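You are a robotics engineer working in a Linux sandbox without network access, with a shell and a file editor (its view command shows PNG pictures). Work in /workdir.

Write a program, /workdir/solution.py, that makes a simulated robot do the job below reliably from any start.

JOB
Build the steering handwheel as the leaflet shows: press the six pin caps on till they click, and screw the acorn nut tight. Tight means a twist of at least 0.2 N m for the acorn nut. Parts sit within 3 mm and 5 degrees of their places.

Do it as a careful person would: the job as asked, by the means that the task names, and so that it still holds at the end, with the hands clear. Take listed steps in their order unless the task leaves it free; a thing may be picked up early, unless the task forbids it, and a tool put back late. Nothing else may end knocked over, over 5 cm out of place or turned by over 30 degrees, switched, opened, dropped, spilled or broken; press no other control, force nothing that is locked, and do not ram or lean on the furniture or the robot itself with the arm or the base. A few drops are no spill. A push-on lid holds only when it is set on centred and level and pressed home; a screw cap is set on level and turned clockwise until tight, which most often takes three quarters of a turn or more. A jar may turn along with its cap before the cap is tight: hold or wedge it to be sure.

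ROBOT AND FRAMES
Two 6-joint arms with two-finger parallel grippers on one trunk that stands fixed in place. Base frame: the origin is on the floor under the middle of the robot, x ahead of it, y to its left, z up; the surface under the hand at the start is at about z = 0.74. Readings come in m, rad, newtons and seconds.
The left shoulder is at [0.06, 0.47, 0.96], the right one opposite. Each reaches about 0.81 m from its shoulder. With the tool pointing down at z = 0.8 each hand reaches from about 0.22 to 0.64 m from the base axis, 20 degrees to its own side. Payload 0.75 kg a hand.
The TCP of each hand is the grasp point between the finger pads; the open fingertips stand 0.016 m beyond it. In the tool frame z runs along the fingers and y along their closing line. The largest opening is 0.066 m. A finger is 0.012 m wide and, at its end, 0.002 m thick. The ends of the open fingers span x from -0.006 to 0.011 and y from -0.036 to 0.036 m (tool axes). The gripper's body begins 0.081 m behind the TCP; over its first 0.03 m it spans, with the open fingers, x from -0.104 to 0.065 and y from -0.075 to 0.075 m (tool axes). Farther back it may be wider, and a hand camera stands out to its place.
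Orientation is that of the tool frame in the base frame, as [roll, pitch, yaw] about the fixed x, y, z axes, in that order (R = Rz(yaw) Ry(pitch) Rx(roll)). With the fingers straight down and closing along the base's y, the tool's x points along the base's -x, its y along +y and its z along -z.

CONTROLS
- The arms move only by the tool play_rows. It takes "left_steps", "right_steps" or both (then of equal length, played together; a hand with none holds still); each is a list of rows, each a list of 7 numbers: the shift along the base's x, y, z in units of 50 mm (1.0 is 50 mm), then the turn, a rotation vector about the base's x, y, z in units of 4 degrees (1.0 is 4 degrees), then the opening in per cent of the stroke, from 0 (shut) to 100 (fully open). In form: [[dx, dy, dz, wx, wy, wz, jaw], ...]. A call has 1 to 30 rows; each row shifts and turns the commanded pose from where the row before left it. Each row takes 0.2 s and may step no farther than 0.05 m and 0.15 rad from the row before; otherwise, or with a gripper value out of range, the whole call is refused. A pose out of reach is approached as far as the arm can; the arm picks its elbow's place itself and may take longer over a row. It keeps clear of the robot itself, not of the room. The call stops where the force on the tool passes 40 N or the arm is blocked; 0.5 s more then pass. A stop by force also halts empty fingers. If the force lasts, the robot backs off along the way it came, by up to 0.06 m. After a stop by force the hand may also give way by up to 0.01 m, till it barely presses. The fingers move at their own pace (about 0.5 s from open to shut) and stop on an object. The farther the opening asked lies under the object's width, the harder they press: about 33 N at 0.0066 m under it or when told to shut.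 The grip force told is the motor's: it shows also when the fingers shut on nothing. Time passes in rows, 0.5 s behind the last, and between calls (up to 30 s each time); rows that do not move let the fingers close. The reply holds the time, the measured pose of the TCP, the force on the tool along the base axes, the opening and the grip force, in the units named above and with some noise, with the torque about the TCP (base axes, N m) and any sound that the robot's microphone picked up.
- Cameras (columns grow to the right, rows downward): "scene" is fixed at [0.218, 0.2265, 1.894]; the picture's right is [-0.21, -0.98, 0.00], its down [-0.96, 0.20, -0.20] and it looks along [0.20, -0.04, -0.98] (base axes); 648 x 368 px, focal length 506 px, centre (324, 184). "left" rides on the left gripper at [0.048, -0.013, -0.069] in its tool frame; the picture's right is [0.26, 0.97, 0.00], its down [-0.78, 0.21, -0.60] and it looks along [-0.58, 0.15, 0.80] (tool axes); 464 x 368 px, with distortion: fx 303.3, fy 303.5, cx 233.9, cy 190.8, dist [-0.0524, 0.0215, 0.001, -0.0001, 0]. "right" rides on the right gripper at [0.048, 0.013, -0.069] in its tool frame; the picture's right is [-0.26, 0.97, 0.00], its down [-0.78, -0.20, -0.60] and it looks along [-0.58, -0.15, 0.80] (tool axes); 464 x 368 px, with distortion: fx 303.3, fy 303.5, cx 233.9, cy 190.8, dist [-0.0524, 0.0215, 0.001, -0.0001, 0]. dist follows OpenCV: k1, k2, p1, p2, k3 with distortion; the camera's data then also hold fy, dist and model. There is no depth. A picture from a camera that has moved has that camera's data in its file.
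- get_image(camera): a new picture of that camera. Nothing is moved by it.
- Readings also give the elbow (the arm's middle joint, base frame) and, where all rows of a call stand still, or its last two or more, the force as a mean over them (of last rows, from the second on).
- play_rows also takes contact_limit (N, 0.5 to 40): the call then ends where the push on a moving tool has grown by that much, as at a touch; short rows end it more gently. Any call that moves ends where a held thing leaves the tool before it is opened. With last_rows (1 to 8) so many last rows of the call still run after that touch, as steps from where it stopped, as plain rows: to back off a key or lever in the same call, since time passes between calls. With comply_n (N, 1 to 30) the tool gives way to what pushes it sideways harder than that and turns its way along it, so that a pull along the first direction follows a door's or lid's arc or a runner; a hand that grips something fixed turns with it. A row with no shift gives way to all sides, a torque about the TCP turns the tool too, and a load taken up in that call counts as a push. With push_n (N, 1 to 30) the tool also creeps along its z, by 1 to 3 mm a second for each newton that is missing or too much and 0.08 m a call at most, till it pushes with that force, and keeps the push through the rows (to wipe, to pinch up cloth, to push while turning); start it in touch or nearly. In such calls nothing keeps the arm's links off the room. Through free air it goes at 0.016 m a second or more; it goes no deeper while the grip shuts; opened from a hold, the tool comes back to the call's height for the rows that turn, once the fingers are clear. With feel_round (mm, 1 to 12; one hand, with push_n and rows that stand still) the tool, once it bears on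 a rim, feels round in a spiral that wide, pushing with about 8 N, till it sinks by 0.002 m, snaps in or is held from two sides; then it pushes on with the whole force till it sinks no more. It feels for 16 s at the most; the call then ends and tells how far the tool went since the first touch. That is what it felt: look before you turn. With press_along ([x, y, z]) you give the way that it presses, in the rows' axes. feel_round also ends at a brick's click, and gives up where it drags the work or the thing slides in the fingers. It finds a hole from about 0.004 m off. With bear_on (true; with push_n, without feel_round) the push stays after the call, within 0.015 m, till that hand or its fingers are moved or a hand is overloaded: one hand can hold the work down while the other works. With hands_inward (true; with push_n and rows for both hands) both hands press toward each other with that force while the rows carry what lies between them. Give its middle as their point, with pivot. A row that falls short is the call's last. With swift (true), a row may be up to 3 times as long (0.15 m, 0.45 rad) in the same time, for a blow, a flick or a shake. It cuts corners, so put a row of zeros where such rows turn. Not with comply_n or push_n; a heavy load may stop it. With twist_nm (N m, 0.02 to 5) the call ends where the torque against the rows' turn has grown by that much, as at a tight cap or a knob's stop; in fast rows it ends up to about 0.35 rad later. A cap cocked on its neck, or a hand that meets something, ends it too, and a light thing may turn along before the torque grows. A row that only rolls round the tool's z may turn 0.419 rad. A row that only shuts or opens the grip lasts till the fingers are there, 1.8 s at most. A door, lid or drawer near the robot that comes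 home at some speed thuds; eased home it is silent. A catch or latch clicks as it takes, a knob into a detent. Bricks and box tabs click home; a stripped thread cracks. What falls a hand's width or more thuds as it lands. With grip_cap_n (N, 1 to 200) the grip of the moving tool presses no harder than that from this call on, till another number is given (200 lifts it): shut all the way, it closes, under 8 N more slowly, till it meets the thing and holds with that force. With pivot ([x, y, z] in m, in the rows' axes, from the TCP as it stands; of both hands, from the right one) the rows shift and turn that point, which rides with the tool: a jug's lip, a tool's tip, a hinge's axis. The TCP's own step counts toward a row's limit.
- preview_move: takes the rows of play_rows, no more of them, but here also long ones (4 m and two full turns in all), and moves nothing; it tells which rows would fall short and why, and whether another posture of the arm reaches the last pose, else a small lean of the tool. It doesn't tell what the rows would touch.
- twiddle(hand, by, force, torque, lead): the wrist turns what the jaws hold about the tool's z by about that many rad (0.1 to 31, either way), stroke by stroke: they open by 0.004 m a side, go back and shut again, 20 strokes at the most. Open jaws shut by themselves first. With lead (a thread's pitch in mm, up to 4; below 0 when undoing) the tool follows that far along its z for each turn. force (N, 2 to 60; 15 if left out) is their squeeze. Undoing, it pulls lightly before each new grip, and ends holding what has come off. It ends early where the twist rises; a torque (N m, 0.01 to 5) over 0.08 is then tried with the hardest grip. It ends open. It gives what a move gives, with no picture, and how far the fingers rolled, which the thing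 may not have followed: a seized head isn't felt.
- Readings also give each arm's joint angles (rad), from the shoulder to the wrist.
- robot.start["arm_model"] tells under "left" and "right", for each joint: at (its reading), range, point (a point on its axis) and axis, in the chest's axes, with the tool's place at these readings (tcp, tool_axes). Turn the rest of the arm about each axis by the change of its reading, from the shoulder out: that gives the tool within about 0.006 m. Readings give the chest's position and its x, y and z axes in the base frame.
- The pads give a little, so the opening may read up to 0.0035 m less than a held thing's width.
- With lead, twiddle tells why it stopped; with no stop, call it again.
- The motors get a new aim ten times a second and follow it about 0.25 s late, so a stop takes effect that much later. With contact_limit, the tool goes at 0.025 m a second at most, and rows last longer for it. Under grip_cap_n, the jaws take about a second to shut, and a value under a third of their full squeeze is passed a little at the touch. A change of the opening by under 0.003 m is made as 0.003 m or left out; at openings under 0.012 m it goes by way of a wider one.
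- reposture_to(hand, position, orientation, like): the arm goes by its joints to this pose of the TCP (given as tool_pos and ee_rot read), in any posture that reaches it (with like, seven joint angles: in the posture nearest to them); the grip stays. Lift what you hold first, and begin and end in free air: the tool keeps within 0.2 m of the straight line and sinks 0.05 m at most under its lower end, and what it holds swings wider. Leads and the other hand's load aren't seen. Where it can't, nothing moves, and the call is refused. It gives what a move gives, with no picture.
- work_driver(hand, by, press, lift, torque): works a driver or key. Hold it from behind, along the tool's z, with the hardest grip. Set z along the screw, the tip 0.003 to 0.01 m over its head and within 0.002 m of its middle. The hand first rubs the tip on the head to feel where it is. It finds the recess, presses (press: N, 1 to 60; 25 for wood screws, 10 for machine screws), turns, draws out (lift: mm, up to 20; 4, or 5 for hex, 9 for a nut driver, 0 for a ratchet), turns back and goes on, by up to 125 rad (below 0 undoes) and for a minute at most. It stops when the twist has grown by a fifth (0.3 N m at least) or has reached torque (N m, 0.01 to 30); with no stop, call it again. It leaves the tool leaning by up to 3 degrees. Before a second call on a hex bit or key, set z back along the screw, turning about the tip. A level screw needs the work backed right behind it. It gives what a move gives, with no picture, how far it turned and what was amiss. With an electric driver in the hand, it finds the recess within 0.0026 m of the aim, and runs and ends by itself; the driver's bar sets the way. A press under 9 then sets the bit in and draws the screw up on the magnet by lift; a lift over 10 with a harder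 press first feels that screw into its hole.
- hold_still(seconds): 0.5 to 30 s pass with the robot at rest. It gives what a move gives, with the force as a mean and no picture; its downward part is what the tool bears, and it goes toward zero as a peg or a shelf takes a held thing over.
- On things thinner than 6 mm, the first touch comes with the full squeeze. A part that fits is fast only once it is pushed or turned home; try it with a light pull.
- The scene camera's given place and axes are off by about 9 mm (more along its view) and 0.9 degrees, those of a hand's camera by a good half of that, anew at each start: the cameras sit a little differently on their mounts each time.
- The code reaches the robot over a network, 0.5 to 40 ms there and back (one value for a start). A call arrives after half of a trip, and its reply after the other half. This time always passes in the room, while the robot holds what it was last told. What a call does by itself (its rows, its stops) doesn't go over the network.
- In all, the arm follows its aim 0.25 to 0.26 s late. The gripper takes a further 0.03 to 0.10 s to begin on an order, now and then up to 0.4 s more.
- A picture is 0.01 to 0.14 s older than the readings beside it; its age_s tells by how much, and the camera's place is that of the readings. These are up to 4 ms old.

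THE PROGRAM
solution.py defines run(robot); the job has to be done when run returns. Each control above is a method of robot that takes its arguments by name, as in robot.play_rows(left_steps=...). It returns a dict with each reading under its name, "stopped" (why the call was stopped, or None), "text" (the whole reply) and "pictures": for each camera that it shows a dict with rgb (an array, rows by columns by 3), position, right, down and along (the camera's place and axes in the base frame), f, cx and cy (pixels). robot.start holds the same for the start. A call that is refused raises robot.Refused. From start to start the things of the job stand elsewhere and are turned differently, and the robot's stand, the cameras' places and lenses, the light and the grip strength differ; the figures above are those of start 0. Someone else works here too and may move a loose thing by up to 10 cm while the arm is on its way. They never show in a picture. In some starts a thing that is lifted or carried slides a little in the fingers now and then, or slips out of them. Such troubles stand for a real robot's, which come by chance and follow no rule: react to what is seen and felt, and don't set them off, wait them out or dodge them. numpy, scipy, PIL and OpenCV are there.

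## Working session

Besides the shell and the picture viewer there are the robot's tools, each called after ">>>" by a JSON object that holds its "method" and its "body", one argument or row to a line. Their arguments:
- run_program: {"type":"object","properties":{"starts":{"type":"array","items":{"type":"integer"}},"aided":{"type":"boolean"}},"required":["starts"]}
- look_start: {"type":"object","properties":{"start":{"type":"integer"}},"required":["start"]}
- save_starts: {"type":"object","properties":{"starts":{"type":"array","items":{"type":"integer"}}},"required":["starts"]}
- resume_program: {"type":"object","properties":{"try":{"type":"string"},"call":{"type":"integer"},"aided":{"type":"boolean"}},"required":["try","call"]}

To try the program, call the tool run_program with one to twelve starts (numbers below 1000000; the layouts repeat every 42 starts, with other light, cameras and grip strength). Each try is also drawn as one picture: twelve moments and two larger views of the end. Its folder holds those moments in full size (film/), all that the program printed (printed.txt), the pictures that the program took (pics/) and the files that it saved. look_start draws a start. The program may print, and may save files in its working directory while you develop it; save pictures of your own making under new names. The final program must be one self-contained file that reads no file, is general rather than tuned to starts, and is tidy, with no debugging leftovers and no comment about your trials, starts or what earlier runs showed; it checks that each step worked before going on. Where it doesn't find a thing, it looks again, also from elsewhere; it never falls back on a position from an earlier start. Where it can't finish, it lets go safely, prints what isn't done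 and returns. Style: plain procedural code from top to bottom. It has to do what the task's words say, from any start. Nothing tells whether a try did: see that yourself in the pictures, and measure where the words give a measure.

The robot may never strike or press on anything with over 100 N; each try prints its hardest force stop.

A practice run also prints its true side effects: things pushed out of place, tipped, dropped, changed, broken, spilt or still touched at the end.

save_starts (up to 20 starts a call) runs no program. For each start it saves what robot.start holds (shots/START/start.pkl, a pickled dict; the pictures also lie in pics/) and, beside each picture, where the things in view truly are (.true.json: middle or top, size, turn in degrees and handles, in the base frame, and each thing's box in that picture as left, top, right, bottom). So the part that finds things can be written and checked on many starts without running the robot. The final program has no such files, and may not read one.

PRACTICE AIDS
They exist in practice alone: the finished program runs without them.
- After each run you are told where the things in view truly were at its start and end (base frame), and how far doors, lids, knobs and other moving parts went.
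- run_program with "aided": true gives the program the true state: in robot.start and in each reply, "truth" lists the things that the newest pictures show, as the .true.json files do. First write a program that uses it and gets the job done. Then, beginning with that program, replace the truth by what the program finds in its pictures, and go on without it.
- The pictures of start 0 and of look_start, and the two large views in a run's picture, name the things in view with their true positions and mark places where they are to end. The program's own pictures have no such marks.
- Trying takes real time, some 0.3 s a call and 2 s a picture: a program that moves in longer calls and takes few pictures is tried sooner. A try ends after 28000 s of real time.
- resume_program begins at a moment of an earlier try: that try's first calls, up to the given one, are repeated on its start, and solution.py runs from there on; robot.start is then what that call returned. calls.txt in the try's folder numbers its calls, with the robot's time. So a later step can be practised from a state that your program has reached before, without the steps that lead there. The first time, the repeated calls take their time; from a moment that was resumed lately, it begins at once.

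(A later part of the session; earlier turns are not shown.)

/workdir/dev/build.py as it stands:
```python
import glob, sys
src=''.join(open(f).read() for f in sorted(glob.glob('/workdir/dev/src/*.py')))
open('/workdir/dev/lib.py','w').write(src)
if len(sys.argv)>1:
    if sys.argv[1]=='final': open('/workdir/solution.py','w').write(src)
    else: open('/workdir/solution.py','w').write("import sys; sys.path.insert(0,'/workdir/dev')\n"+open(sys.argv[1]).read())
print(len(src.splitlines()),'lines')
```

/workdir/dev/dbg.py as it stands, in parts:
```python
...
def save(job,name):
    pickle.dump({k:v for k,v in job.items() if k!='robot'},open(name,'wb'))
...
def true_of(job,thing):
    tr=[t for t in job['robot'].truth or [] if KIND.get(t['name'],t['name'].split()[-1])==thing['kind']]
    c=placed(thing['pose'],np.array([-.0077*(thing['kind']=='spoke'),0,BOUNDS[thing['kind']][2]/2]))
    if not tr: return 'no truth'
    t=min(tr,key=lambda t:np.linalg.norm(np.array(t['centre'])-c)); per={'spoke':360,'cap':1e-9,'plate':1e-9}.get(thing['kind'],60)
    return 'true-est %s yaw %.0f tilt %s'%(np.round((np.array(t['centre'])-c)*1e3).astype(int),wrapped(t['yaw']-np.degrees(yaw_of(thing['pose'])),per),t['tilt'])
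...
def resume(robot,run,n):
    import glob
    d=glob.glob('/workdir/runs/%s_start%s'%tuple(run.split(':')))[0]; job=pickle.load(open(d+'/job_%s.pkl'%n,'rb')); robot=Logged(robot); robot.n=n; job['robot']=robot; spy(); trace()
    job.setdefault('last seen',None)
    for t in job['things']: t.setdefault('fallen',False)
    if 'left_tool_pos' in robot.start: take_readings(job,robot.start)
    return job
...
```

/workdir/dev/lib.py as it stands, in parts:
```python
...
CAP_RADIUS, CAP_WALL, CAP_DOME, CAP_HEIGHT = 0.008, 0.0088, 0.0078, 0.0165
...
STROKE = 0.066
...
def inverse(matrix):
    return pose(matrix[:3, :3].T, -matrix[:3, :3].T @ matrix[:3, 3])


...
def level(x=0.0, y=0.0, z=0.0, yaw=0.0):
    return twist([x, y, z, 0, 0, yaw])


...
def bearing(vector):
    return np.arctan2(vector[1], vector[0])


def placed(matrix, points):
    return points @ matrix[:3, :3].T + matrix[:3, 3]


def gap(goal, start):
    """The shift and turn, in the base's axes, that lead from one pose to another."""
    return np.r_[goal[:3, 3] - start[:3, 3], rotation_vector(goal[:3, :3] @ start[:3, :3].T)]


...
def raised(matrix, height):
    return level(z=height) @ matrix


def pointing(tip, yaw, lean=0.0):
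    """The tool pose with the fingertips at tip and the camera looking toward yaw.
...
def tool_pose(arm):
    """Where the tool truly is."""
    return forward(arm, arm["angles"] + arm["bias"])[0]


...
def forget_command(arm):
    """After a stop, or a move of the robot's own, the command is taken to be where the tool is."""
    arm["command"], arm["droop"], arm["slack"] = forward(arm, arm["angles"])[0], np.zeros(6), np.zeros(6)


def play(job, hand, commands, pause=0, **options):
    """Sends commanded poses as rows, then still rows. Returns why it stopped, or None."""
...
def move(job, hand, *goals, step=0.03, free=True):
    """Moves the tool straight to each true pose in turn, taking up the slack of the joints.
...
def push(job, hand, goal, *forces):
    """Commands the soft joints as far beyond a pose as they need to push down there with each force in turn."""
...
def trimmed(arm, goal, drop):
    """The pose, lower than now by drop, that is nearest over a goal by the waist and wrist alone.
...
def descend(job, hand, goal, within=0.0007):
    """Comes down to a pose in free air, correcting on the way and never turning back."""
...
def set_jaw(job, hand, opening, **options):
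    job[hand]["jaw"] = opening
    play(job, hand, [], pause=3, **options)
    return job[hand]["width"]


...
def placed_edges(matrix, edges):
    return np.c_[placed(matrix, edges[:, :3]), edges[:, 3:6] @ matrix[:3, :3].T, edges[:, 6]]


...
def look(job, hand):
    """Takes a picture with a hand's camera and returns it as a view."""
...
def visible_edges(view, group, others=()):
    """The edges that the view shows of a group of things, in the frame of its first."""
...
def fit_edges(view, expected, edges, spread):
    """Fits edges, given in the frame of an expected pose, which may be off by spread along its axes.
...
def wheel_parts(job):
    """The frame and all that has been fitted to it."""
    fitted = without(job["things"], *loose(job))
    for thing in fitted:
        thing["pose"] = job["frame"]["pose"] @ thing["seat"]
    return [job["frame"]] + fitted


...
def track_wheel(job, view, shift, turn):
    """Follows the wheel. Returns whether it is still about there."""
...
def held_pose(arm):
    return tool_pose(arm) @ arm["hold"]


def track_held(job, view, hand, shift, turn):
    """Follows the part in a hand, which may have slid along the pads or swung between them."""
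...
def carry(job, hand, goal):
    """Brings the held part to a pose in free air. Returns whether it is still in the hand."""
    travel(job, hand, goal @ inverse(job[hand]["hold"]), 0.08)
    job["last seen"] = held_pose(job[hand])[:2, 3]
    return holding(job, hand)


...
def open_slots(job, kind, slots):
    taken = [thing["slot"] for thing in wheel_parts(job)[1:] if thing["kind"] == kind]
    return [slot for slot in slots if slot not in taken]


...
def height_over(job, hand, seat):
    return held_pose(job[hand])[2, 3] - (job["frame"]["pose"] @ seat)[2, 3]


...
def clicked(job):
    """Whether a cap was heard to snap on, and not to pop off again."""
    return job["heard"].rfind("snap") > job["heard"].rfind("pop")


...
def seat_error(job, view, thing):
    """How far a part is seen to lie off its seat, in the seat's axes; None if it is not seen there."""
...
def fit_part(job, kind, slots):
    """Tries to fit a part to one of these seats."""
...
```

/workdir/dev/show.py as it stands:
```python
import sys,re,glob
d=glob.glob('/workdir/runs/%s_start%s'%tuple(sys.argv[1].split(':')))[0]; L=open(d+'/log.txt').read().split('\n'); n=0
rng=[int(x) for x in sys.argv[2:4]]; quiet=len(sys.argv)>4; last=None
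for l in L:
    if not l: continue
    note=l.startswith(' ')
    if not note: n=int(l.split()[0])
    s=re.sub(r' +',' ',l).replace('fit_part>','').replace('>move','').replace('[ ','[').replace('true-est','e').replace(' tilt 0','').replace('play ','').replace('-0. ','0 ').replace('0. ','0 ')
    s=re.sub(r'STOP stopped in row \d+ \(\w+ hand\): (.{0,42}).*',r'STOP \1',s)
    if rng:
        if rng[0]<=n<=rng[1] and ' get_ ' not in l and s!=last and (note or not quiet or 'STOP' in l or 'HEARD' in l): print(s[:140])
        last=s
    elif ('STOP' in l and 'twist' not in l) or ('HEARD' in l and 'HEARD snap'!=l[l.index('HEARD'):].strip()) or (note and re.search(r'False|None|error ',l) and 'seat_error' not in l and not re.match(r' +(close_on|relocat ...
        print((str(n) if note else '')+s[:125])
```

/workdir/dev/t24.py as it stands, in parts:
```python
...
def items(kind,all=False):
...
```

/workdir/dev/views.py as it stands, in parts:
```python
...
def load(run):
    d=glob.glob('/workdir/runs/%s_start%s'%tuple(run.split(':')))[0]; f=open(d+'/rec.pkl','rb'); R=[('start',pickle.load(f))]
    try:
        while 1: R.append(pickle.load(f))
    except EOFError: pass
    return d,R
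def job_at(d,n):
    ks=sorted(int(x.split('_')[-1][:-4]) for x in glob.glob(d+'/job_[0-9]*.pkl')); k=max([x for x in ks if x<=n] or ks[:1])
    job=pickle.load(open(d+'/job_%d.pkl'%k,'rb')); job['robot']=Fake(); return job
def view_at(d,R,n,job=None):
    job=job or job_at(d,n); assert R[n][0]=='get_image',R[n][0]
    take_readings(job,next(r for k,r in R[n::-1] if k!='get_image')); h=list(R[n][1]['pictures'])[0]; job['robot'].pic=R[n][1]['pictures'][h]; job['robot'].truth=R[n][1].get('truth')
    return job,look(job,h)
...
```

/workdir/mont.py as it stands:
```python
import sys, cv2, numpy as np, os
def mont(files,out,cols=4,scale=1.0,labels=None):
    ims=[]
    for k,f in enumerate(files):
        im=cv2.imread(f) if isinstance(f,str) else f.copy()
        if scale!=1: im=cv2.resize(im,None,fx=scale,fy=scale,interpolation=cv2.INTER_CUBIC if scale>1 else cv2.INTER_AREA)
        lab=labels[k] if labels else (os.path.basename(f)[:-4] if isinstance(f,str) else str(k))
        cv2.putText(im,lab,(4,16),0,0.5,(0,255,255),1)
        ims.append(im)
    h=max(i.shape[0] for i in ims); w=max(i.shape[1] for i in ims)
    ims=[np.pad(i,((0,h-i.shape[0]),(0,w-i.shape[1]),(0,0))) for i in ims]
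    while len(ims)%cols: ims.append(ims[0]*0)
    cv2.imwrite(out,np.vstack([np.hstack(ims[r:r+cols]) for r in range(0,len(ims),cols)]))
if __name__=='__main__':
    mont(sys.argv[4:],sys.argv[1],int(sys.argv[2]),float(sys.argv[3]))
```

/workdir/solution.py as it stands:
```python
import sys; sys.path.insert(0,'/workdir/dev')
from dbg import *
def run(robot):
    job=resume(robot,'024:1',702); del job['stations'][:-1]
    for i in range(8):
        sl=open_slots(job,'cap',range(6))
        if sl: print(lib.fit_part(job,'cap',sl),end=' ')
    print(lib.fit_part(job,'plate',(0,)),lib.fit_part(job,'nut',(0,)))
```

```bash
cd /workdir; grep -n "press_home>push\|press_home True\|press_home False\|seat_error cap\|press_home>move" runs/025_start1/log.txt | sed 's/fit_part>//; s/  */ /g' | cut -c1-130; cat > /tmp/a.py <<'E'
import sys; sys.path.insert(0,'/workdir/dev')
from views import *
d,R=load('025:1')
for n in range(957-702,970-702):
    k,r=R[n]
    if k!='get_image': print(n+702,np.round(r['right_tool_pos'],4),r['right_ee_rot'],r.get('right_mean force'),r['right_torque'])
print(R[965-702][1]['text'])
E
python /tmp/a.py
```

```text
74: seat_error cap [-0.3 -0. 1.5 -0.2 -0.7 0. ] #11 q0.72 n58 d[-0.3 -0. 1.5 -0.2 -0.7 0. ]
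75:753 890s play l press_home>move p[332 0 831] F[ 0 -1 1] w4.4
79:757 893s play l press_home>move p[333 1 811] F[0 0 2] w4.4
80:758 894s play l press_home>push p[332 1 810] F[-1 0 13] w4.4
81:759 896s play l press_home>push p[332 1 809] F[ 2 -5 17] w4.4 HEARD snap
82:760 897s play l press_home>move p[332 2 814] F[ 1 -2 -2] w4.4
83:761 898s play l press_home>move p[333 1 856] F[ 0 0 -1] w4.4
84: press_home True
157: seat_error cap [ 0.5 0.4 1.8 -0.4 -0.3 -0. ] #22 q0.84 n67 d[ 0.5 0.4 1.8 -0.4 -0.3 -0. ]
158:813 957s play l press_home>move p[356 30 830] F[-1 0 0] w5.4
162:817 961s play l press_home>move p[358 31 810] F[-2 2 1] w5.4
163:818 962s play l press_home>push p[358 31 809] F[ 0 0 14] w5.4
164:819 963s play l press_home>push p[358 31 808] F[ 1 -2 18] w5.4 HEARD snap
165:820 965s play l press_home>move p[358 29 817] F[ 2 -4 -1] w5.4
166:821 966s play l press_home>move p[359 28 857] F[ 1 0 -2] w5.4
167: press_home True
221: seat_error cap [-0.3 -0.2 1.6 -0.3 -0.9 -0. ] #30 q0.80 n64 d[-0.3 -0.2 1.6 -0.3 -0.9 -0. ]
222:859 1000s play l press_home>move p[269 -34 831] F[1 0 1] w5.4
225:862 1003s play l press_home>move p[267 -32 810] F[-1 1 2] w5.4
226:863 1004s play l press_home>push p[268 -32 809] F[-2 1 15] w5.4 HEARD snap
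227:864 1006s play l press_home>move p[268 -32 814] F[ 1 -2 -1] w5.4
228:865 1006s play l press_home>move p[268 -32 856] F[ 0 0 -1] w5.4
229: press_home True
299: seat_error cap [-0.2 0.6 2.2 0.4 -0.4 -0. ] #41 q0.82 n66 d[-0.2 0.6 2.2 0.4 -0.4 -0. ]
300:914 1068s play l press_home>move p[367 34 830] F[ 0 -1 1] w4.1
303:917 1071s play l press_home>move p[366 35 809] F[-1 0 5] w4.1
304:918 1072s play l press_home>push p[366 35 809] F[ 1 -1 17] w4.1
305:919 1074s play l press_home>push p[366 36 808] F[ 1 -3 22] w4.1 HEARD snap
306:920 1075s play l press_home>move p[365 36 812] F[ 1 -1 -2] w4.1
307:921 1076s play l press_home>move p[366 35 855] F[ 0 -1 -1] w4.1
308: press_home True
361: seat_error cap [ 0.1 0.1 1.9 -0.3 0.4 -0. ] #49 q0.79 n63 d[ 0.1 0.1 1.9 -0.3 0.4 -0. ]
362:958 1112s play r press_home>move p[ 286 -120 826] F[1 0 2] w5.8
366:962 1115s play r press_home>move p[ 285 -120 808] F[1 0 1] w5.8
367:963 1116s play r press_home>push p[ 284 -121 807] F[ 2 1 11] w5.8
368:964 1118s play r press_home>push p[ 284 -121 806] F[ 2 2 15] w5.4
369:965 1119s play r press_home>push p[ 284 -122 806] F[ 4 3 17] w5.4
370:966 1120s play r press_home>push p[ 284 -122 806] F[ 6 6 25] w5.4
371:967 1122s play r press_home>push p[ 284 -122 805] F[ 6 8 30] w5.4
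372:968 1123s play r press_home>move p[ 284 -122 815] F[ 1 0 -2] w5.8
373:969 1124s play r press_home>move p[ 283 -122 855] F[ 0 1 -2] w5.8
374: press_home False
423: seat_error cap [ 0.3 -0. 0.8 -0.8 -0.9 -0. ] #59 q0.79 n63 d[ 0.3 -0. 0.8 -0.8 -0.9 -0. ]
424:1002 1158s play l press_home>move p[273 -28 833] F[1 0 0] w4.8
428:1006 1161s play l press_home>move p[274 -26 810] F[1 0 4] w4.8
429:1007 1162s play l press_home>push p[274 -26 809] F[ 0 -1 10] w4.8 HEARD snap
430:1008 1164s play l press_home>move p[272 -25 816] F[ 0 -2 -2] w4.8
431:1009 1165s play l press_home>move p[273 -26 859] F[ 0 -1 -1] w4.8
432: press_home True
958 [ 0.29 -0.12  0.83] [3.119, 0.06, -3.03] None [-0.06, 0.03, -0.01]
959 [ 0.29 -0.12  0.81] [3.124, 0.054, -3.028] None [-0.04, 0.03, 0.0]
960 [ 0.28 -0.12  0.81] [3.128, 0.044, -3.019] None [-0.07, 0.0, -0.04]
961 [ 0.29 -0.12  0.81] [3.12, 0.056, -3.034] None [-0.02, 0.05, 0.02]
962 [ 0.28 -0.12  0.81] [3.115, 0.054, -3.026] None [-0.1, 0.05, 0.03]
963 [ 0.28 -0.12  0.81] [3.117, 0.052, -3.03] [1.43, 1.16, 10.78] [0.03, 0.02, -0.02]
964 [ 0.28 -0.12  0.81] [3.119, 0.051, -3.032] [2.72, 1.47, 15.97] [0.02, -0.07, 0.02]
965 [ 0.28 -0.12  0.81] [3.121, 0.046, -3.037] [4.36, 3.82, 17.89] [0.15, -0.05, -0.02]
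966 [ 0.28 -0.12  0.81] [3.119, 0.045, -3.032] [5.84, 5.92, 25.05] [-0.07, 0.05, -0.02]
967 [ 0.28 -0.12  0.81] [3.117, 0.045, -3.035] [7.11, 6.99, 29.84] [0.0, 0.05, 0.01]
968 [ 0.28 -0.12  0.82] [3.122, 0.045, -3.028] None [0.08, -0.04, -0.01]
969 [ 0.28 -0.12  0.85] [3.122, 0.052, -3.03] None [0.07, -0.02, -0.02]
time: 1119.1
left_tool_pos: [0.3073, 0.414, 1.0129]
left_ee_rot: [-3.066, 0.037, 3.138]
left_ft_force: [1.0, 0.3, -0.6]
left_mean force: [0.53, -0.25, 0.17]
left_torque: [0.0, 0.0, -0.01]
left_width: 0.0041
left_gripper_force: 0.1
left_joint angles: [0.169, -0.368, 0.0, 2.105, 0.07, 1.358, 0.15]
left_elbow: [0.0081, 0.4791, 1.261]
right_tool_pos: [0.2841, -0.1218, 0.8057]
right_ee_rot: [3.121, 0.046, -3.037]
right_ft_force: [3.6, 3.4, 17.2]
right_mean force: [4.36, 3.82, 17.89]
right_torque: [0.15, -0.05, -0.02]
right_width: 0.0054
right_gripper_force: 0.1
right_joint angles: [1.009, 0.442, 0.0, 1.861, -0.031, 0.794, 0.925]
right_elbow: [0.1569, -0.316, 1.2059]
right joints allow a turn about the tool's z of: [2.094, -3.84]
chest position: [-0.0001, 0.0002, 0.9602]
chest axes: [[1.0, 0.0, 0.0001], [0.0, 1.0, -0.0002], [-0.0001, 0.0002, 1.0]]
```

```bash
cd /workdir; cat > /tmp/a.py <<'E'
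import sys; sys.path.insert(0,'/workdir/dev')
from views import *
d,R=load('025:1')
for h,a,b in (('left',757,760),('left',817,820),('left',862,864),('left',917,920),('right',962,968),('left',1006,1008)):
  for n in range(a,b+1):
    k,r=R[n-702]
    if k!='get_image': print(n,np.array(r[h+'_tool_pos'])*1e3,np.degrees(r[h+'_ee_rot']).round(1),r.get(h+'_mean force'),r.get('heard') or '')
  print()
for n in (957,974,1010):
  while R[n-702][0]!='get_image': n+=1
  print(n,[(t['centre'],t['tilt'],t['foot_top_z']) for t in R[n-702][1]['truth'] if t['name']=='pin cap'])
E
python /tmp/a.py; cat runs/025_start1/printed.txt | tail -12 | cut -c1-400
```

```text
757 [332.7   0.7 810.9] [-178.5    3.2   84.8] None 
758 [332.4   1.  809.5] [-178.7    3.1   84.6] [-0.75, -0.17, 13.5] 
759 [331.9   1.2 808.6] [-178.8    3.1   84.5] [1.89, -4.81, 17.07] snap
760 [331.8   2.5 814. ] [-178.5    3.    84.6] None 

817 [357.9  31.2 809.6] [-178.1    2.    94.4] None 
818 [357.5  30.8 808.6] [-178.4    1.9   94.1] [-0.4, -0.81, 14.06] 
819 [357.7  30.7 808. ] [-178.6    1.9   93.9] [-0.2, -1.98, 18.95] snap
820 [358.   29.2 816.6] [-178.     2.3   94.2] None 

862 [267.3 -32.2 810.5] [-177.5    1.9   94.2] None 
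863 [267.6 -32.4 809.3] [-177.8    2.    94. ] [-0.66, 0.78, 14.24] snap
864 [268.  -32.2 813.7] [-177.4    1.7   94.2] None 

917 [365.9  35.3 809.4] [-177.2    1.1  124.4] None 
918 [366.1  35.  809.1] [-177.4    1.3  123.9] [-0.67, -0.08, 16.02] 
919 [365.7  35.5 808.3] [-177.6    1.3  123.7] [0.68, -2.7, 20.91] snap
920 [365.   36.2 812.4] [-176.9    0.6  124.2] None 

962 [ 284.6 -119.9  807.7] [ 178.5    3.1 -173.4] None 
963 [ 284.5 -120.8  806.6] [ 178.6    3.  -173.6] [1.43, 1.16, 10.78] 
964 [ 284.4 -121.3  806.1] [ 178.7    2.9 -173.7] [2.72, 1.47, 15.97] 
965 [ 284.1 -121.8  805.7] [ 178.8    2.6 -174. ] [4.36, 3.82, 17.89] 
966 [ 284.  -121.7  805.6] [ 178.7    2.6 -173.7] [5.84, 5.92, 25.05] 
967 [ 284.1 -121.7  805.4] [ 178.6    2.6 -173.9] [7.11, 6.99, 29.84] 
968 [ 283.8 -121.9  815.2] [ 178.9    2.6 -173.5] None 

1006 [273.6 -26.2 810.4] [-177.6    2.1   94. ] None 
1007 [273.6 -25.7 808.9] [-177.9    2.1   93.8] [0.84, -2.05, 9.69] snap
1008 [272.5 -25.3 816.1] [-177.4    1.9   94. ] None 

957 [([0.368, 0.139, 0.748], 0, [0.74, 0.755]), ([0.367, 0.039, 0.782], 0, [0.774, 0.79]), ([0.472, -0.116, 0.782], 0, [0.774, 0.79]), ([0.383, -0.177, 0.782], 0, [0.774, 0.79]), ([0.464, -0.008, 0.782], 0, [0.774, 0.79]), ([0.285, -0.13, 0.783], 0, [0.776, 0.791])]
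977 [([0.368, 0.139, 0.748], 0, [0.74, 0.755]), ([0.367, 0.039, 0.782], 0, [0.774, 0.79]), ([0.472, -0.116, 0.782], 0, [0.774, 0.79]), ([0.383, -0.177, 0.782], 0, [0.774, 0.79]), ([0.464, -0.008, 0.782], 0, [0.774, 0.79]), ([0.285, -0.13, 0.783], 0, [0.776, 0.791])]
1013 []
True True True True False True True True
```

```bash
cd /workdir; head -3 runs/025_start1/calls.txt | cut -c1-200; cat > dev/p12.py <<'E'
from dbg import *
def run(robot):
    job=resume(robot,'024:1',702); del job['stations'][:-1]; robot=job['robot']
    for i in range(5):
        sl=open_slots(job,'cap',range(6))
        if not lib.fit_part(job,'cap',sl): break
    else: print('all clicked'); return
    save(job,'job_%d.pkl'%robot.n); print('mark',robot.n)
    cap=[t for t in job['things'] if t.get('fast') is False][0]; hand='right'; arm=job[hand]
    set_jaw(job,hand,STROKE); lib.seat_error(job,look(job,hand),cap)
    touch = pointing(placed(cap["pose"], np.array([0, 0, CAP_HEIGHT])), bearing(-tool_pose(arm)[:2, 0]))
    arm["jaw"] = 0.005
    move(job, hand, raised(touch, 0.016))
    descend(job, hand, raised(touch, 0.003), 0.0012)
    touch = trimmed(arm, touch, gap(tool_pose(arm), touch)[2])
    move(job, hand, touch, free=False); look(job,hand)
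    for force in (9,15,21,27,33,38,43):
        s=push(job,hand,touch,force-3,force); r=job['reply']; print(force,np.array(r[hand+'_tool_pos'])*1e3,r.get(hand+'_mean force'),r.get('heard'),s)
        if clicked(job) or s: break
        if force in(21,33): v=look(job,hand); print([(t['centre'],t['tilt'],t['foot_top_z']) for t in robot.truth if t['name']=='pin cap' and t['centre'][0]<.3])
    move(job, hand, raised(touch, 0.008), step=0.003, free=False)
    move(job, hand, raised(touch, 0.05))
E
python dev/build.py dev/p12.py
```

```text
1 2.8 s play_rows
2 4.7 s play_rows
3 4.7 s get_image
1863 lines
```

>>> {"method": "resume_program", "body": {
  "try": "024_start1",
  "call": 702,
  "aided": true
}}

```text
start 1: the program crashed; ended at 983 s after 139 calls; force stops 0; side effects: none; picture: runs/026_start1/film.png
truly, at the start (base frame, m): wheel frame middle [0.475, -0.08, 0.767], turned -90.0 degrees; wheel spoke middle [0.385, -0.423, 0.749], turned -89.0 degrees; wheel spoke middle [0.301, -0.405, 0.749], turned 82.0 degrees; wheel spoke middle [0.42, -0.446, 0.749], turned -90.0 degrees; wheel spoke middle [0.48, -0.377, 0.749], turned -88.0 degrees; wheel spoke middle [0.537, -0.372, 0.749], turned -92.0 degrees; wheel spoke middle [0.593, -0.418, 0.749], turned -81.0 degrees; face ring middle [0.496, 0.237, 0.758], turned -89.0 degrees; hub plate middle [0.322, -0.262, 0.748], turned -91.0 degrees; pin cap middle [0.464, 0.082, 0.748], turned 47.0 degrees; pin cap middle [0.453, 0.439, 0.748], turned -80.0 degrees; pin cap middle [0.327, 0.333, 0.748], turned -135.0 degrees; pin cap middle [0.322, 0.438, 0.748], turned 44.0 degrees; pin cap middle [0.323, 0.214, 0.748], turned 68.0 degrees; pin cap middle [0.307, -0.047, 0.748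], turned -30.0 degrees; acorn nut middle [0.315, 0.066, 0.753], turned -111.0 degrees
truly, at the end (base frame, m): wheel frame middle [0.366, -0.076, 0.767], turned -85.0 degrees; wheel spoke middle [0.458, -0.119, 0.757], turned -25.0 degrees; wheel spoke middle [0.283, -0.135, 0.757], turned -145.0 degrees; wheel spoke middle [0.357, 0.024, 0.757], turned 95.0 degrees; wheel spoke middle [0.274, -0.033, 0.757], turned 155.0 degrees; wheel spoke middle [0.449, -0.018, 0.757], turned 35.0 degrees; wheel spoke middle [0.374, -0.177, 0.757], turned -85.0 degrees; face ring middle [0.366, -0.077, 0.77], turned 95.0 degrees; hub plate middle [0.329, -0.538, 0.748], turned -111.0 degrees; pin cap middle [0.368, 0.139, 0.748], turned 90.0 degrees; pin cap middle [0.453, 0.439, 0.748], turned -80.0 degrees; pin cap middle [0.329, 0.334, 0.748], turned -137.0 degrees; pin cap middle [0.455, -0.014, 0.782], turned -126.0 degrees; pin cap middle [0.323, 0.214, 0.748], turned 68.0 degrees; pin cap middle [0.497, -0.358, 0.748], turned -103.0 degrees; acorn nut middle [0.478, -0.509, 0.753], turned -112.0 degrees
mark 841
Traceback (most recent call last):
  File "solution.py", line 10, in run
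    cap=[t for t in job['things'] if t.get('fast') is False][0]; hand='right'; arm=job[hand]
        ~~~~~~~~~~~~~~~~~~~~~~~~~~~~~~~~~~~~~~~~~~~~~~~~~~~~^^^
IndexError: list index out of range
```

```bash
cd /workdir; python dev/show.py 026:1; python dev/show.py 026:1 770 841 q
```

```text
827 thread_on False
 track cap True #12 q0.96 n77 d[-0.5 -0.9 0.6 0 0 0 ] e [4 0 0] yaw -0
 close_on True
 pick cap left True cost 0.4 lean 0
 track_held True #13 q0.97 n30 d[0.4 -0.1 -1.2 0 0 0 ] e [6 0 -2] yaw -0
 track_wheel True #14 q0.78 n329 d[0.2 -1. -0.4 -0.1 0 0.2] e [7 1 -1] yaw 1
 track_held True #15 q0.97 n30 d[0 0 -0.1 0 0 0 ] e [5 -1 -2] yaw 0 tilt 1
 track_wheel True #16 q0.80 n323 d[0.1 0.4 -0.2 -0.1 0 0.1] e [6 1 0] yaw 0
 height_over [1.4 -0.1 10.5 0.1 -0.4 -0.1]
 height_over [0.2 0.3 8.6 0 -0.5 -0.1]
 track_held True #17 q1.00 n31 d[0.1 0 -0.2 0 0.4 0 ] e [5 -1 -2] yaw 0 tilt 1
 track_wheel True #18 q0.77 n326 d[-0.1 -0.2 0.3 0 -0.1 0.2] e [7 1 -1] yaw 0
 track_held True #19 q1.00 n30 d[0 0 0 0 0.1 0 ] e [6 -1 -3] yaw 0 tilt 1
 track_wheel True #20 q0.82 n323 d[0 -0.1 -0.1 -0.1 0 -0.2] e [7 1 -1] yaw 1
 height_over [0.2 -0.5 12.6 0.1 -0.2 -0.2]
 height_over [2.1 0.6 10.3 0.4 -0.7 0.1]
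 track_held True #21 q0.67 n20 d[1. -0.1 -1.3 0 0.5 0 ] e [6 -1 -3] yaw -0 tilt 6
 track_wheel True #22 q0.76 n320 d[0 0 0 -0.1 0 0.1] e [7 1 -1] yaw 0
 track_held True #23 q0.67 n20 d[0 0 0 0 0 -0.] e [6 -1 -3] yaw 0 tilt 6
 track_wheel True #24 q0.80 n328 d[0.6 -0.2 0.4 -0.1 -0.1 0.1] e [6 1 -1] yaw 0
 height_over [-0.4 -0.1 9.4 -0.1 -0.2 0.1]
 height_over [-0.5 0.1 9.3 0.3 0 0.2]
 thread_on False
 track cap True #25 q0.90 n72 d[0.8 0.7 0.2 0 0 0 ] e [4 -1 0] yaw 0
 find_wheel True
```

```bash
cd /workdir; python dev/show.py 026:1 783 828 | grep -v "track\|height" | sed 's/thread_on>*//' | tr '\n' ';' | sed 's/ w14..//g; s/ [0-9]*s l / /g' | cut -c1-1800; echo; cd runs/026_start1/fits; python /workdir/mont.py /tmp/m.png 3 1 015.png 016.png 019.png 020.png 023.png 024.png
```

```text
783  p[353 25 820] F[-1 0 1];784 descend p[353 26 815] F[-1 1 1];785 descend p[355 27 812] F[-2 2 0];786 descend p[355 27 811] F[-2 3 1];787 descend p[356 25 811] F[0 -1 0];788 descend p[354 25 811] F[0 0 1];789 descend p[355 26 811] F[0 -1 0];791 descend p[356 26 810] F[0 -1 1];792 descend p[354 26 808] F[-1 1 1];793 descend p[354 26 806] F[-1 0 2];794 descend p[355 27 805] F[-2 2 1];795 descend p[356 28 803] F[-2 4 0];796 descend p[355 25 804] F[0 2 1];797 descend p[355 25 804] F[0 0 1];798  p[355 26 802] F[-2 2 8];799  p[355 27 823] F[1 -1 -2];801  p[355 26 821] F[1 0 0];802 descend p[354 25 818] F[0 0 1];803 descend p[354 25 816] F[0 0 0];804 descend p[354 26 813] F[-1 0 0];805 descend p[355 27 812] F[0 0 0];806 descend p[355 27 812] F[-2 0 1];807 descend p[355 27 811] F[0 0 1];808 descend p[355 26 811] F[1 1 1];810 descend p[355 26 807] F[0 0 1];811 descend p[354 26 806] F[0 2 1];812  p[356 24 803] F[-3 3 9];813  p[355 24 821] F[0 -1 -1];815  p[355 25 819] F[2 -2 0];816 descend p[356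 24 818] F[-1 0 1];817 descend p[354 25 815] F[0 0 0];818 descend p[355 27 811] F[-1 1 1];819 descend p[354 26 809] F[-3 3 0];820 descend p[355 24 809] F[0 0 0];822 descend p[356 24 809] F[0 1 1];823 descend p[357 24 807] F[0 0 1];824 descend p[354 26 802] F[-2 3 0];825 descend p[355 25 802] F[0 1 3];826  p[355 25 801] F[-2 3 6];827  p[356 25 822] F[1 0 -2];  False;828 put_down>carry>travel p[356 24 838] F[1 0 -1];
```

View /tmp/m.png

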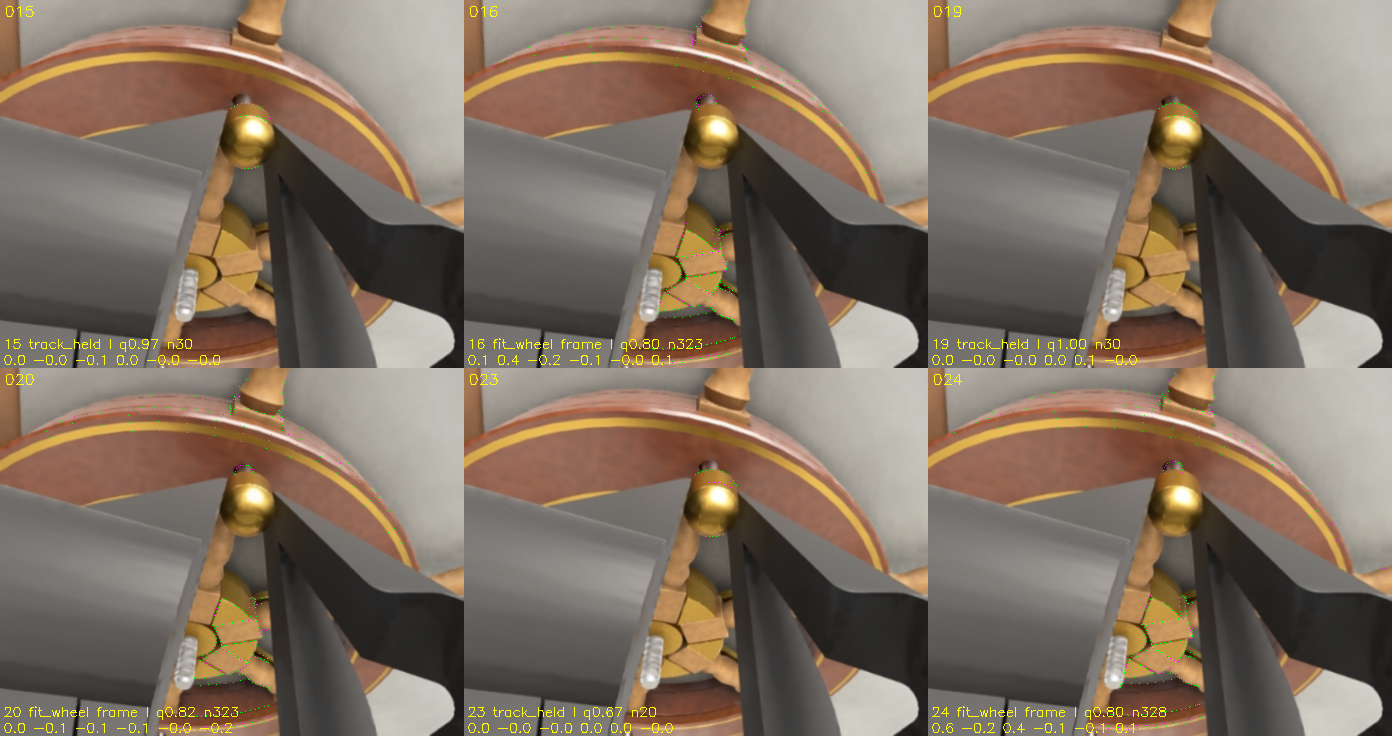

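```bash
cd /workdir; cat > dev/p13.py <<'E'
from dbg import *
def run(robot):
    job=resume(robot,'024:1',702); del job['stations'][:-1]; robot=job['robot']
    def exp(job,hand,seat):
        arm=job[hand]; entry=0.0096
        over=lambda h,d=(0,0): level(*(tool_pose(arm)[:2,:2]@d))@raised(job["frame"]["pose"] @ seat, h) @ inverse(arm["hold"])
        def rel():
            t=tool_pose(arm); e=held_pose(arm)[:3,3]-(job['frame']['pose']@seat)[:3,3]; return (np.r_[t[:2,:2].T@e[:2],e[2]]*1e3).round(1)
        carry(job, hand, raised(job["frame"]["pose"] @ seat, entry + 0.024))
        for d in ((.002,0),(-.002,0),(0,.002),(0,-.002),(.003,0),(-.003,0)):
            for shift, clearance in ((0.003, 0.011), (0.001, 0.003)):
                view = look(job, hand)
                lib.track_held(job, view, hand, shift / 2, 8 * shift); lib.track_wheel(job, view, shift, 8 * shift)
                if clearance > 0.005: move(job, hand, over(entry + clearance + 0.005,d), step=0.005)
                descend(job, hand, over(entry + clearance,d), 0.0007)
            move(job, hand, trimmed(arm, over(entry-.002,d), height_over(job, hand, seat) - entry+.002), step=0.003, free=False)
            a=rel(); t0=job['reply']['time']
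            play(job,hand,[],pause=5,push_n=6,feel_round=4); forget_command(arm); r=job['reply']
            extra=[l for l in r['text'].split('\n') if not l.startswith(('left','right','time','chest'))]
            print(d,a,'->',rel(),'%.1fs'%(r['time']-t0),r[hand+'_ft_force'],' / '.join(extra)[:300])
            v=look(job,hand); print('   tilt',lib.true_of(job,arm['held']) if 0 else true_of(job,arm['held']))
            if clicked(job): break
            move(job, hand, raised(tool_pose(arm), entry + 0.022 - height_over(job, hand, seat)), step=0.01)
        raise SystemExit
    lib.thread_on=exp
    try: lib.fit_part(job,'cap',list(range(6)))
    except SystemExit: pass
E
python dev/build.py dev/p13.py
```

```text
1863 lines
```

>>> {"method": "resume_program", "body": {
  "try": "024_start1",
  "call": 702,
  "aided": true
}}

```text
start 1: the program ran to its end; ended at 1026 s after 109 calls; force stops 0; side effects: wheel cap3 is still touched; picture: runs/027_start1/film.png
truly, at the start (base frame, m): wheel frame middle [0.475, -0.08, 0.767], turned -90.0 degrees; wheel spoke middle [0.385, -0.423, 0.749], turned -89.0 degrees; wheel spoke middle [0.301, -0.405, 0.749], turned 82.0 degrees; wheel spoke middle [0.42, -0.446, 0.749], turned -90.0 degrees; wheel spoke middle [0.48, -0.377, 0.749], turned -88.0 degrees; wheel spoke middle [0.537, -0.372, 0.749], turned -92.0 degrees; wheel spoke middle [0.593, -0.418, 0.749], turned -81.0 degrees; face ring middle [0.496, 0.237, 0.758], turned -89.0 degrees; hub plate middle [0.322, -0.262, 0.748], turned -91.0 degrees; pin cap middle [0.464, 0.082, 0.748], turned 47.0 degrees; pin cap middle [0.453, 0.439, 0.748], turned -80.0 degrees; pin cap middle [0.327, 0.333, 0.748], turned -135.0 degrees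; pin cap middle [0.322, 0.438, 0.748], turned 44.0 degrees; pin cap middle [0.323, 0.214, 0.748], turned 68.0 degrees; pin cap middle [0.307, -0.047, 0.748], turned -30.0 degrees; acorn nut middle [0.315, 0.066, 0.753], turned -111.0 degrees
truly, at the end (base frame, m): wheel frame middle [0.363, -0.055, 0.767], turned 1.0 degrees; wheel spoke middle [0.413, 0.033, 0.757], turned 61.0 degrees; wheel spoke middle [0.415, -0.142, 0.757], turned -60.0 degrees; wheel spoke middle [0.263, -0.056, 0.757], turned -179.0 degrees; wheel spoke middle [0.314, -0.144, 0.757], turned -119.0 degrees; wheel spoke middle [0.312, 0.032, 0.757], turned 121.0 degrees; wheel spoke middle [0.465, -0.054, 0.757], turned 1.0 degrees; face ring middle [0.364, -0.055, 0.77], turned -179.0 degrees; hub plate middle [0.329, -0.538, 0.748], turned -111.0 degrees; pin cap middle [0.453, 0.439, 0.748], turned -80.0 degrees; pin cap middle [0.327, 0.333, 0.748], turned -135.0 degrees; pin cap middle [0.308, 0.039, 0.797], turned -22.0 degrees; pin cap middle [0.323, 0.214, 0.748], turned 68.0 degrees; pin cap middle [0.497, -0.358, 0.748], turned -103.0 degrees; acorn nut middle [0.478, -0.509, 0.753], turned -112.0 degrees; ring rest middle [0.496, 0.236, 0.747], turned -89.0 degrees
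(0.002, 0) [ 2.2 -1.1  8.1] -> [2.5 0.  2.5] 17.7s [2.9, -0.3, 6.2] the left tool went since the first touch: [0.0009, 0.0011, 0.0]
   tilt true-est [  7   1 -22] yaw 0 tilt 1
(-0.002, 0) [-1.7  0.3 10.1] -> [-4.6  4.1  4.5] 16.7s [-4.8, 5.8, 7.2] the left tool went since the first touch: [0.0037, -0.0032, -0.0053]
   tilt true-est [ 10  -3 -18] yaw -0 tilt 15
(0, 0.002) [-1.   1.8 10.5] -> [ 1.6 -5.1  5.7] 17.1s [2.9, -3.5, 3.7] the left tool went since the first touch: [-0.0066, 0.0039, -0.005]
   tilt true-est [ -2   1 -15] yaw 0 tilt 16
(0, -0.002) [-1.  -0.9  9.7] -> [ 1.4 -3.1  6.4] 17.1s [-6.0, 6.3, 11.5] the left tool went since the first touch: [-0.0022, 0.0021, -0.0027]
   tilt true-est [  4   1 -21] yaw 0 tilt 16
(0.003, 0) [ 1.2  0.  10.5] -> [ 2.6 -0.3  6.8] 17.4s [-0.4, 6.3, 8.5] the left tool went since the first touch: [0.0002, 0.0017, -0.0004]
   tilt true-est [  5  -3 -19] yaw 0 tilt 15
(-0.003, 0) [-4.1  0.1 11.5] -> [ 2.5 -7.3  7. ] 16.7s [1.1, -4.6, 2.9] the left tool went since the first touch: [-0.0075, 0.007, -0.0042]
   tilt true-est [ -1   3 -16] yaw -0 tilt 21
```

```bash
cd /workdir; cat > dev/t50.py <<'E'
"""collects held-cap views with truth"""
from views import *
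import re
out=[]
for run,base,off in (('024:1','024:1',0),('024:2','024:2',0),('024:3','024:3',0),('025:1','024:1',702),('026:1','024:1',702)):
    d,R=load(run); db=glob.glob('/workdir/runs/%s_start%s'%tuple(base.split(':')))[0]; prev=-9
    for l in open(d+'/log.txt'):
        if ' get_ ' in l and l.strip().endswith('thread_on'):
            n=int(l.split()[0]); job=job_at(db,702 if off else n); job.setdefault('last seen',None)
            job,v=view_at(d,R,n-off,job)
            if abs(v['width']-.0143)>.0008: continue
            tr=job['robot'].truth; caps=[t for t in tr if t['name']=='pin cap' and t['centre'][2]>.786]; fr=[t for t in tr if t['name']=='wheel frame']
            if not caps or not fr: continue
            f=fr[0]; cap=min(caps,key=lambda t:np.linalg.norm(np.array(t['centre'])-v['tool'][:3,3]))
            if cap['tilt']>2: continue
            job['things']=[t for t in job['things'] if t['seat'] is not None and t['kind']!='cap']
            if len(job['things'])<7: continue
            c=np.array(cap['centre'])-[0,0,.0078]; g=pointing([0,0,.0015],bearing(-v['tool'][:2,0])); est=v['tool']@inverse(g); sh=est[:3,3]-c
            job['frame']['pose']=level(*np.array(f['centre'][:2])+sh[:2],TABLE,np.radians(f['yaw']))
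            held={'kind':'cap','pose':est}; job[v['hand']]['held']=held
            for s in ((.003,.003,.002,.003,.003,.02),(.002,.002,.003,.003,.003,.01)):
                r=fit(v,wheel_parts(job),s,[held]); job['frame']['pose']=r['pose']
            W=r['pose']; Wt=level(*f['centre'][:2],TABLE,np.radians(f['yaw']))
            true=placed(W@inverse(Wt),c)
            out.append(dict(run=run,n=n,view={k:x for k,x in v.items()},true=true,est=est,q=r['share'],Wz=W[2,3]-TABLE,mid=W[:3,3]))
pickle.dump(out,open('/tmp/heldcaps.pkl','wb')); print(len(out))
E
cd dev; python t50.py; cat > t51.py <<'E'
from views import *
D=pickle.load(open('/tmp/heldcaps.pkl','rb')); rows={}
for x in D:
    v=x['view']; pads=v['tool']@PADS; th={'kind':'cap','pose':x['est']}
    for _ in range(2):
        e=placed_edges(inverse(pads)@th['pose'],visible_edges(v,[th])); r=fit_edges(v,pads,e,np.array([.004,.0006,.004,.003,.005,.003])); th['pose']=r['pose']@inverse(pads)@th['pose']
    T=v['tool'][:3,:3].T
    rows.setdefault((x['run'],v['hand']),[]).append(np.r_[T@(x['true']-th['pose'][:3,3]),T@(x['true']-x['est'][:3,3]),x['Wz']]*1e3)
for k,r in rows.items(): r=np.array(r); print(k,len(r),'true-fit',r[:,:3].mean(0),'sd',r[:,:3].std(0),'true-nominal',r[:,3:6].mean(0),r[:,3:6].std(0),'Wz',r[:,6].mean().round(1))
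E
python t51.py
```

```text
64
('024:1', 'left') 16 true-fit [-1.24 -0.13  1.45] sd [0.67 0.44 0.49] true-nominal [-1.43 -0.28  1.41] [0.87 0.44 1.25] Wz 1.4
('024:1', 'right') 2 true-fit [0.38 1.42 1.34] sd [0.23 0.38 0.4 ] true-nominal [1.47 1.72 1.39] [0.27 0.39 0.33] Wz 0.3
('024:2', 'left') 10 true-fit [-0.72 -0.17  1.04] sd [0.72 0.47 0.7 ] true-nominal [-0.16 -0.16  0.41] [0.77 0.46 0.69] Wz 0.7
('024:3', 'left') 14 true-fit [1.51 0.29 0.02] sd [2.08 0.87 2.59] true-nominal [0.83 0.37 0.55] [1.39 0.66 0.86] Wz 1.0
('024:3', 'right') 2 true-fit [-0.65 -0.49  0.35] sd [0.59 0.24 0.47] true-nominal [-0.89 -0.43  0.84] [0.35 0.21 0.1 ] Wz 0.2
('025:1', 'left') 12 true-fit [-1.25 -0.52  1.18] sd [0.99 0.6  0.95] true-nominal [-1.53 -0.6  -0.3 ] [0.97 0.63 1.17] Wz 1.0
('025:1', 'right') 2 true-fit [ 0.48 -0.04  0.82] sd [0.55 0.2  0.36] true-nominal [ 0.12  0.26 -1.08] [0.46 0.2  0.54] Wz 0.5
('026:1', 'left') 6 true-fit [-1.69 -0.    1.39] sd [0.61 0.48 0.64] true-nominal [-1.2  -0.13 -0.12] [1.35 0.45 0.45] Wz 0.9
```

```bash
cd /workdir; cat > dev/p14.py <<'E'
from dbg import *
def run(robot):
    job=resume(robot,'024:1',702); del job['stations'][:-1]; robot=job['robot']
    def exp(job,hand,seat):
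        arm=job[hand]; entry=0.0096
        over=lambda h,d=0: raised(job["frame"]["pose"] @ seat, h) @ inverse(arm["hold"])@level(d)
        def rel():
            t=tool_pose(arm); e=held_pose(arm)[:3,3]-(job['frame']['pose']@seat)[:3,3]; return (np.r_[t[:2,:2].T@e[:2],e[2]]*1e3).round(1)
        carry(job, hand, raised(job["frame"]["pose"] @ seat, entry + 0.024)); h0=arm['hold'].copy()
        for tries in range(3):
            for shift, clearance in ((0.003, 0.011), (0.001, 0.003)):
                view = look(job, hand)
                lib.track_held(job, view, hand, shift / 2, 8 * shift); lib.track_wheel(job, view, shift, 8 * shift)
                if clearance > 0.005: move(job, hand, over(entry + clearance + 0.005,.0015), step=0.005)
                descend(job, hand, over(entry + clearance,.0017), 0.0007)
            s='%s dh %s %s'%(hand,((arm['hold']-h0)[:3,3]*1e3).round(1),rel()); ok=True
            for depth,d in ((entry-.003,.0003),(.003,.0008)):
                move(job, hand, trimmed(arm, over(depth,d), height_over(job, hand, seat) - depth), step=0.003, free=False); s+=' %s F%.0f'%(rel(),job['reply'][hand+'_ft_force'][2])
            ok=height_over(job, hand, seat)<.0075
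            view = look(job, hand); lib.track_held(job, view, hand, .0005, .008); lib.track_wheel(job, view, .001, .008)
            print(s,'seen',rel(),ok)
            if ok: return True
            move(job, hand, raised(tool_pose(arm), entry + 0.022 - height_over(job, hand, seat)), step=0.01)
        return False
    lib.thread_on=exp
    def press(job,hand,cap):
        arm = job[hand]
        touch = pointing(placed(cap["pose"], np.array([0, 0, CAP_HEIGHT])), bearing(-tool_pose(arm)[:2, 0]))
        arm["jaw"] = 0.005
        move(job, hand, raised(touch, 0.016))
        descend(job, hand, raised(touch, 0.003), 0.0012)
        touch = trimmed(arm, touch, gap(tool_pose(arm), touch)[2])
        move(job, hand, touch, free=False); s=''
        for force in (9, 15, 21, 27, 33,38,43):
            st=push(job, hand, touch, force - 3, force); s+=' %d:%s'%(force,np.round(job['reply'].get(hand+'_mean force',job['reply'][hand+'_ft_force'])).astype(int))
            if clicked(job) or st: break
        move(job, hand, raised(touch, 0.008), step=0.003, free=False)
        move(job, hand, raised(touch, 0.05)); print('   press',s,clicked(job),st or '')
        return clicked(job)
    lib.press_home=press
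    for i in range(7):
        sl=open_slots(job,'cap',range(6))
        if sl: lib.fit_part(job,'cap',sl)
    save(job,'job_%d.pkl'%robot.n); print('mark',robot.n)
E
python dev/build.py dev/p14.py
```

```text
1863 lines
```

>>> {"method": "resume_program", "body": {
  "try": "024_start1",
  "call": 702,
  "aided": true
}}

```text
start 1: the program ran to its end; ended at 1193 s after 349 calls; force stops 0; side effects: none; picture: runs/028_start1/film.png
truly, at the start (base frame, m): wheel frame middle [0.475, -0.08, 0.767], turned -90.0 degrees; wheel spoke middle [0.385, -0.423, 0.749], turned -89.0 degrees; wheel spoke middle [0.301, -0.405, 0.749], turned 82.0 degrees; wheel spoke middle [0.42, -0.446, 0.749], turned -90.0 degrees; wheel spoke middle [0.48, -0.377, 0.749], turned -88.0 degrees; wheel spoke middle [0.537, -0.372, 0.749], turned -92.0 degrees; wheel spoke middle [0.593, -0.418, 0.749], turned -81.0 degrees; face ring middle [0.496, 0.237, 0.758], turned -89.0 degrees; hub plate middle [0.322, -0.262, 0.748], turned -91.0 degrees; pin cap middle [0.464, 0.082, 0.748], turned 47.0 degrees; pin cap middle [0.453, 0.439, 0.748], turned -80.0 degrees; pin cap middle [0.327, 0.333, 0.748], turned -135.0 degrees; pin cap middle [0.322, 0.438, 0.748], turned 44.0 degrees; pin cap middle [0.323, 0.214, 0.748], turned 68.0 degrees; pin cap middle [0.307, -0.047, 0.748], turned -30.0 degrees; acorn nut middle [0.315, 0.066, 0.753], turned -111.0 degrees
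truly, at the end (base frame, m): wheel frame middle [0.377, -0.073, 0.767], turned 155.0 degrees; wheel spoke middle [0.293, -0.13, 0.757], turned -146.0 degrees; wheel spoke middle [0.368, 0.029, 0.757], turned 95.0 degrees; wheel spoke middle [0.468, -0.116, 0.757], turned -25.0 degrees; wheel spoke middle [0.46, -0.015, 0.757], turned 35.0 degrees; wheel spoke middle [0.385, -0.174, 0.757], turned -85.0 degrees; wheel spoke middle [0.285, -0.029, 0.757], turned 155.0 degrees; face ring middle [0.376, -0.072, 0.77], turned -25.0 degrees; hub plate middle [0.329, -0.538, 0.748], turned -111.0 degrees; pin cap middle [0.278, -0.026, 0.782], turned 79.0 degrees; pin cap middle [0.368, 0.036, 0.782], turned -132.0 degrees; pin cap middle [0.475, -0.119, 0.782], turned 44.0 degrees; pin cap middle [0.385, -0.181, 0.782], turned 119.0 degrees; pin cap middle [0.466, -0.011, 0.782], turned -93.0 degrees; pin cap middle [0.287, -0.134, 0.782], turned -114.0 degrees; acorn nut middle [0.478, -0.509, 0.753], turned -112.0 degrees
left dh [-0.4 -0.1 -1.2] [ 1.7 -0.6 11.5] [-0.4  1.2  9.9] F9 [-0.9  1.7  9.4] F11 seen [-0.4  1.   9.5] False
left dh [ 0.6 -0.2 -2.5] [ 1.7 -0.2 10.4] [ 1.6 -0.7  6.6] F1 [ 1.2 -0.4  4.5] F3 seen [ 1.4 -0.4  4.9] True
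   press  9:[ 1 -2 16] 15:[ 0 -1 18] True 
left dh [-0.5 -0.1  0.2] [2.1 0.  9.6] [1.5 0.  8.8] F2 [0.7 0.2 5.9] F1 seen [0.7 0.4 6. ] True
   press  9:[ 0  0 14] 15:[ 1 -3 20] True 
left dh [-0.5  0.  -0.3] [ 1.7 -0.3 12.5] [-0.8  0.8  8.2] F1 [-0.7  0.8  7.9] F7 seen [-0.9  0.5  8.1] False
left dh [-0.3  0.  -1. ] [ 0.4  0.2 11.9] [-0.8  0.3  9.6] F1 [-0.5  0.3  8.1] F5 seen [-0.3  0.3  8. ] False
left dh [-0.2 -0.1 -1.2] [ 1.3  0.5 10.6] [0.3 1.  8.4] F1 [0.2 0.7 6.2] F2 seen [0.1 0.8 5.9] True
   press  9:[-1  1 13] True 
left dh [ 0.2 -0.1  0. ] [ 1.8  0.7 11.2] [-0.8 -0.8  9.2] F1 [ 0.2 -0.2  3.8] F0 seen [0.2 0.1 4.4] True
   press  9:[ 0  1 15] 15:[ 0  0 18] 21:[ 0 -1 24] True 
right dh [-0.4  0.2 -0.4] [ 1.5 -0.5 12.2] [ 0.2 -0.1  7.7] F1 [-0.5 -0.1  4.7] F2 seen [-0.3 -0.4  4.6] True
   press  9:[ 1  1 13] 15:[ 1  2 17] 21:[ 3  3 23] 27:[ 3  4 28] True 
left dh [ 0.2 -0.  -0.5] [ 1.5 -0.3 11.5] [0.7 0.2 8.4] F2 [-0.1  0.5  7.1] F3 seen [0.  0.5 7.3] True
   press  9:[-1 -1 13] True 
mark 1051
```

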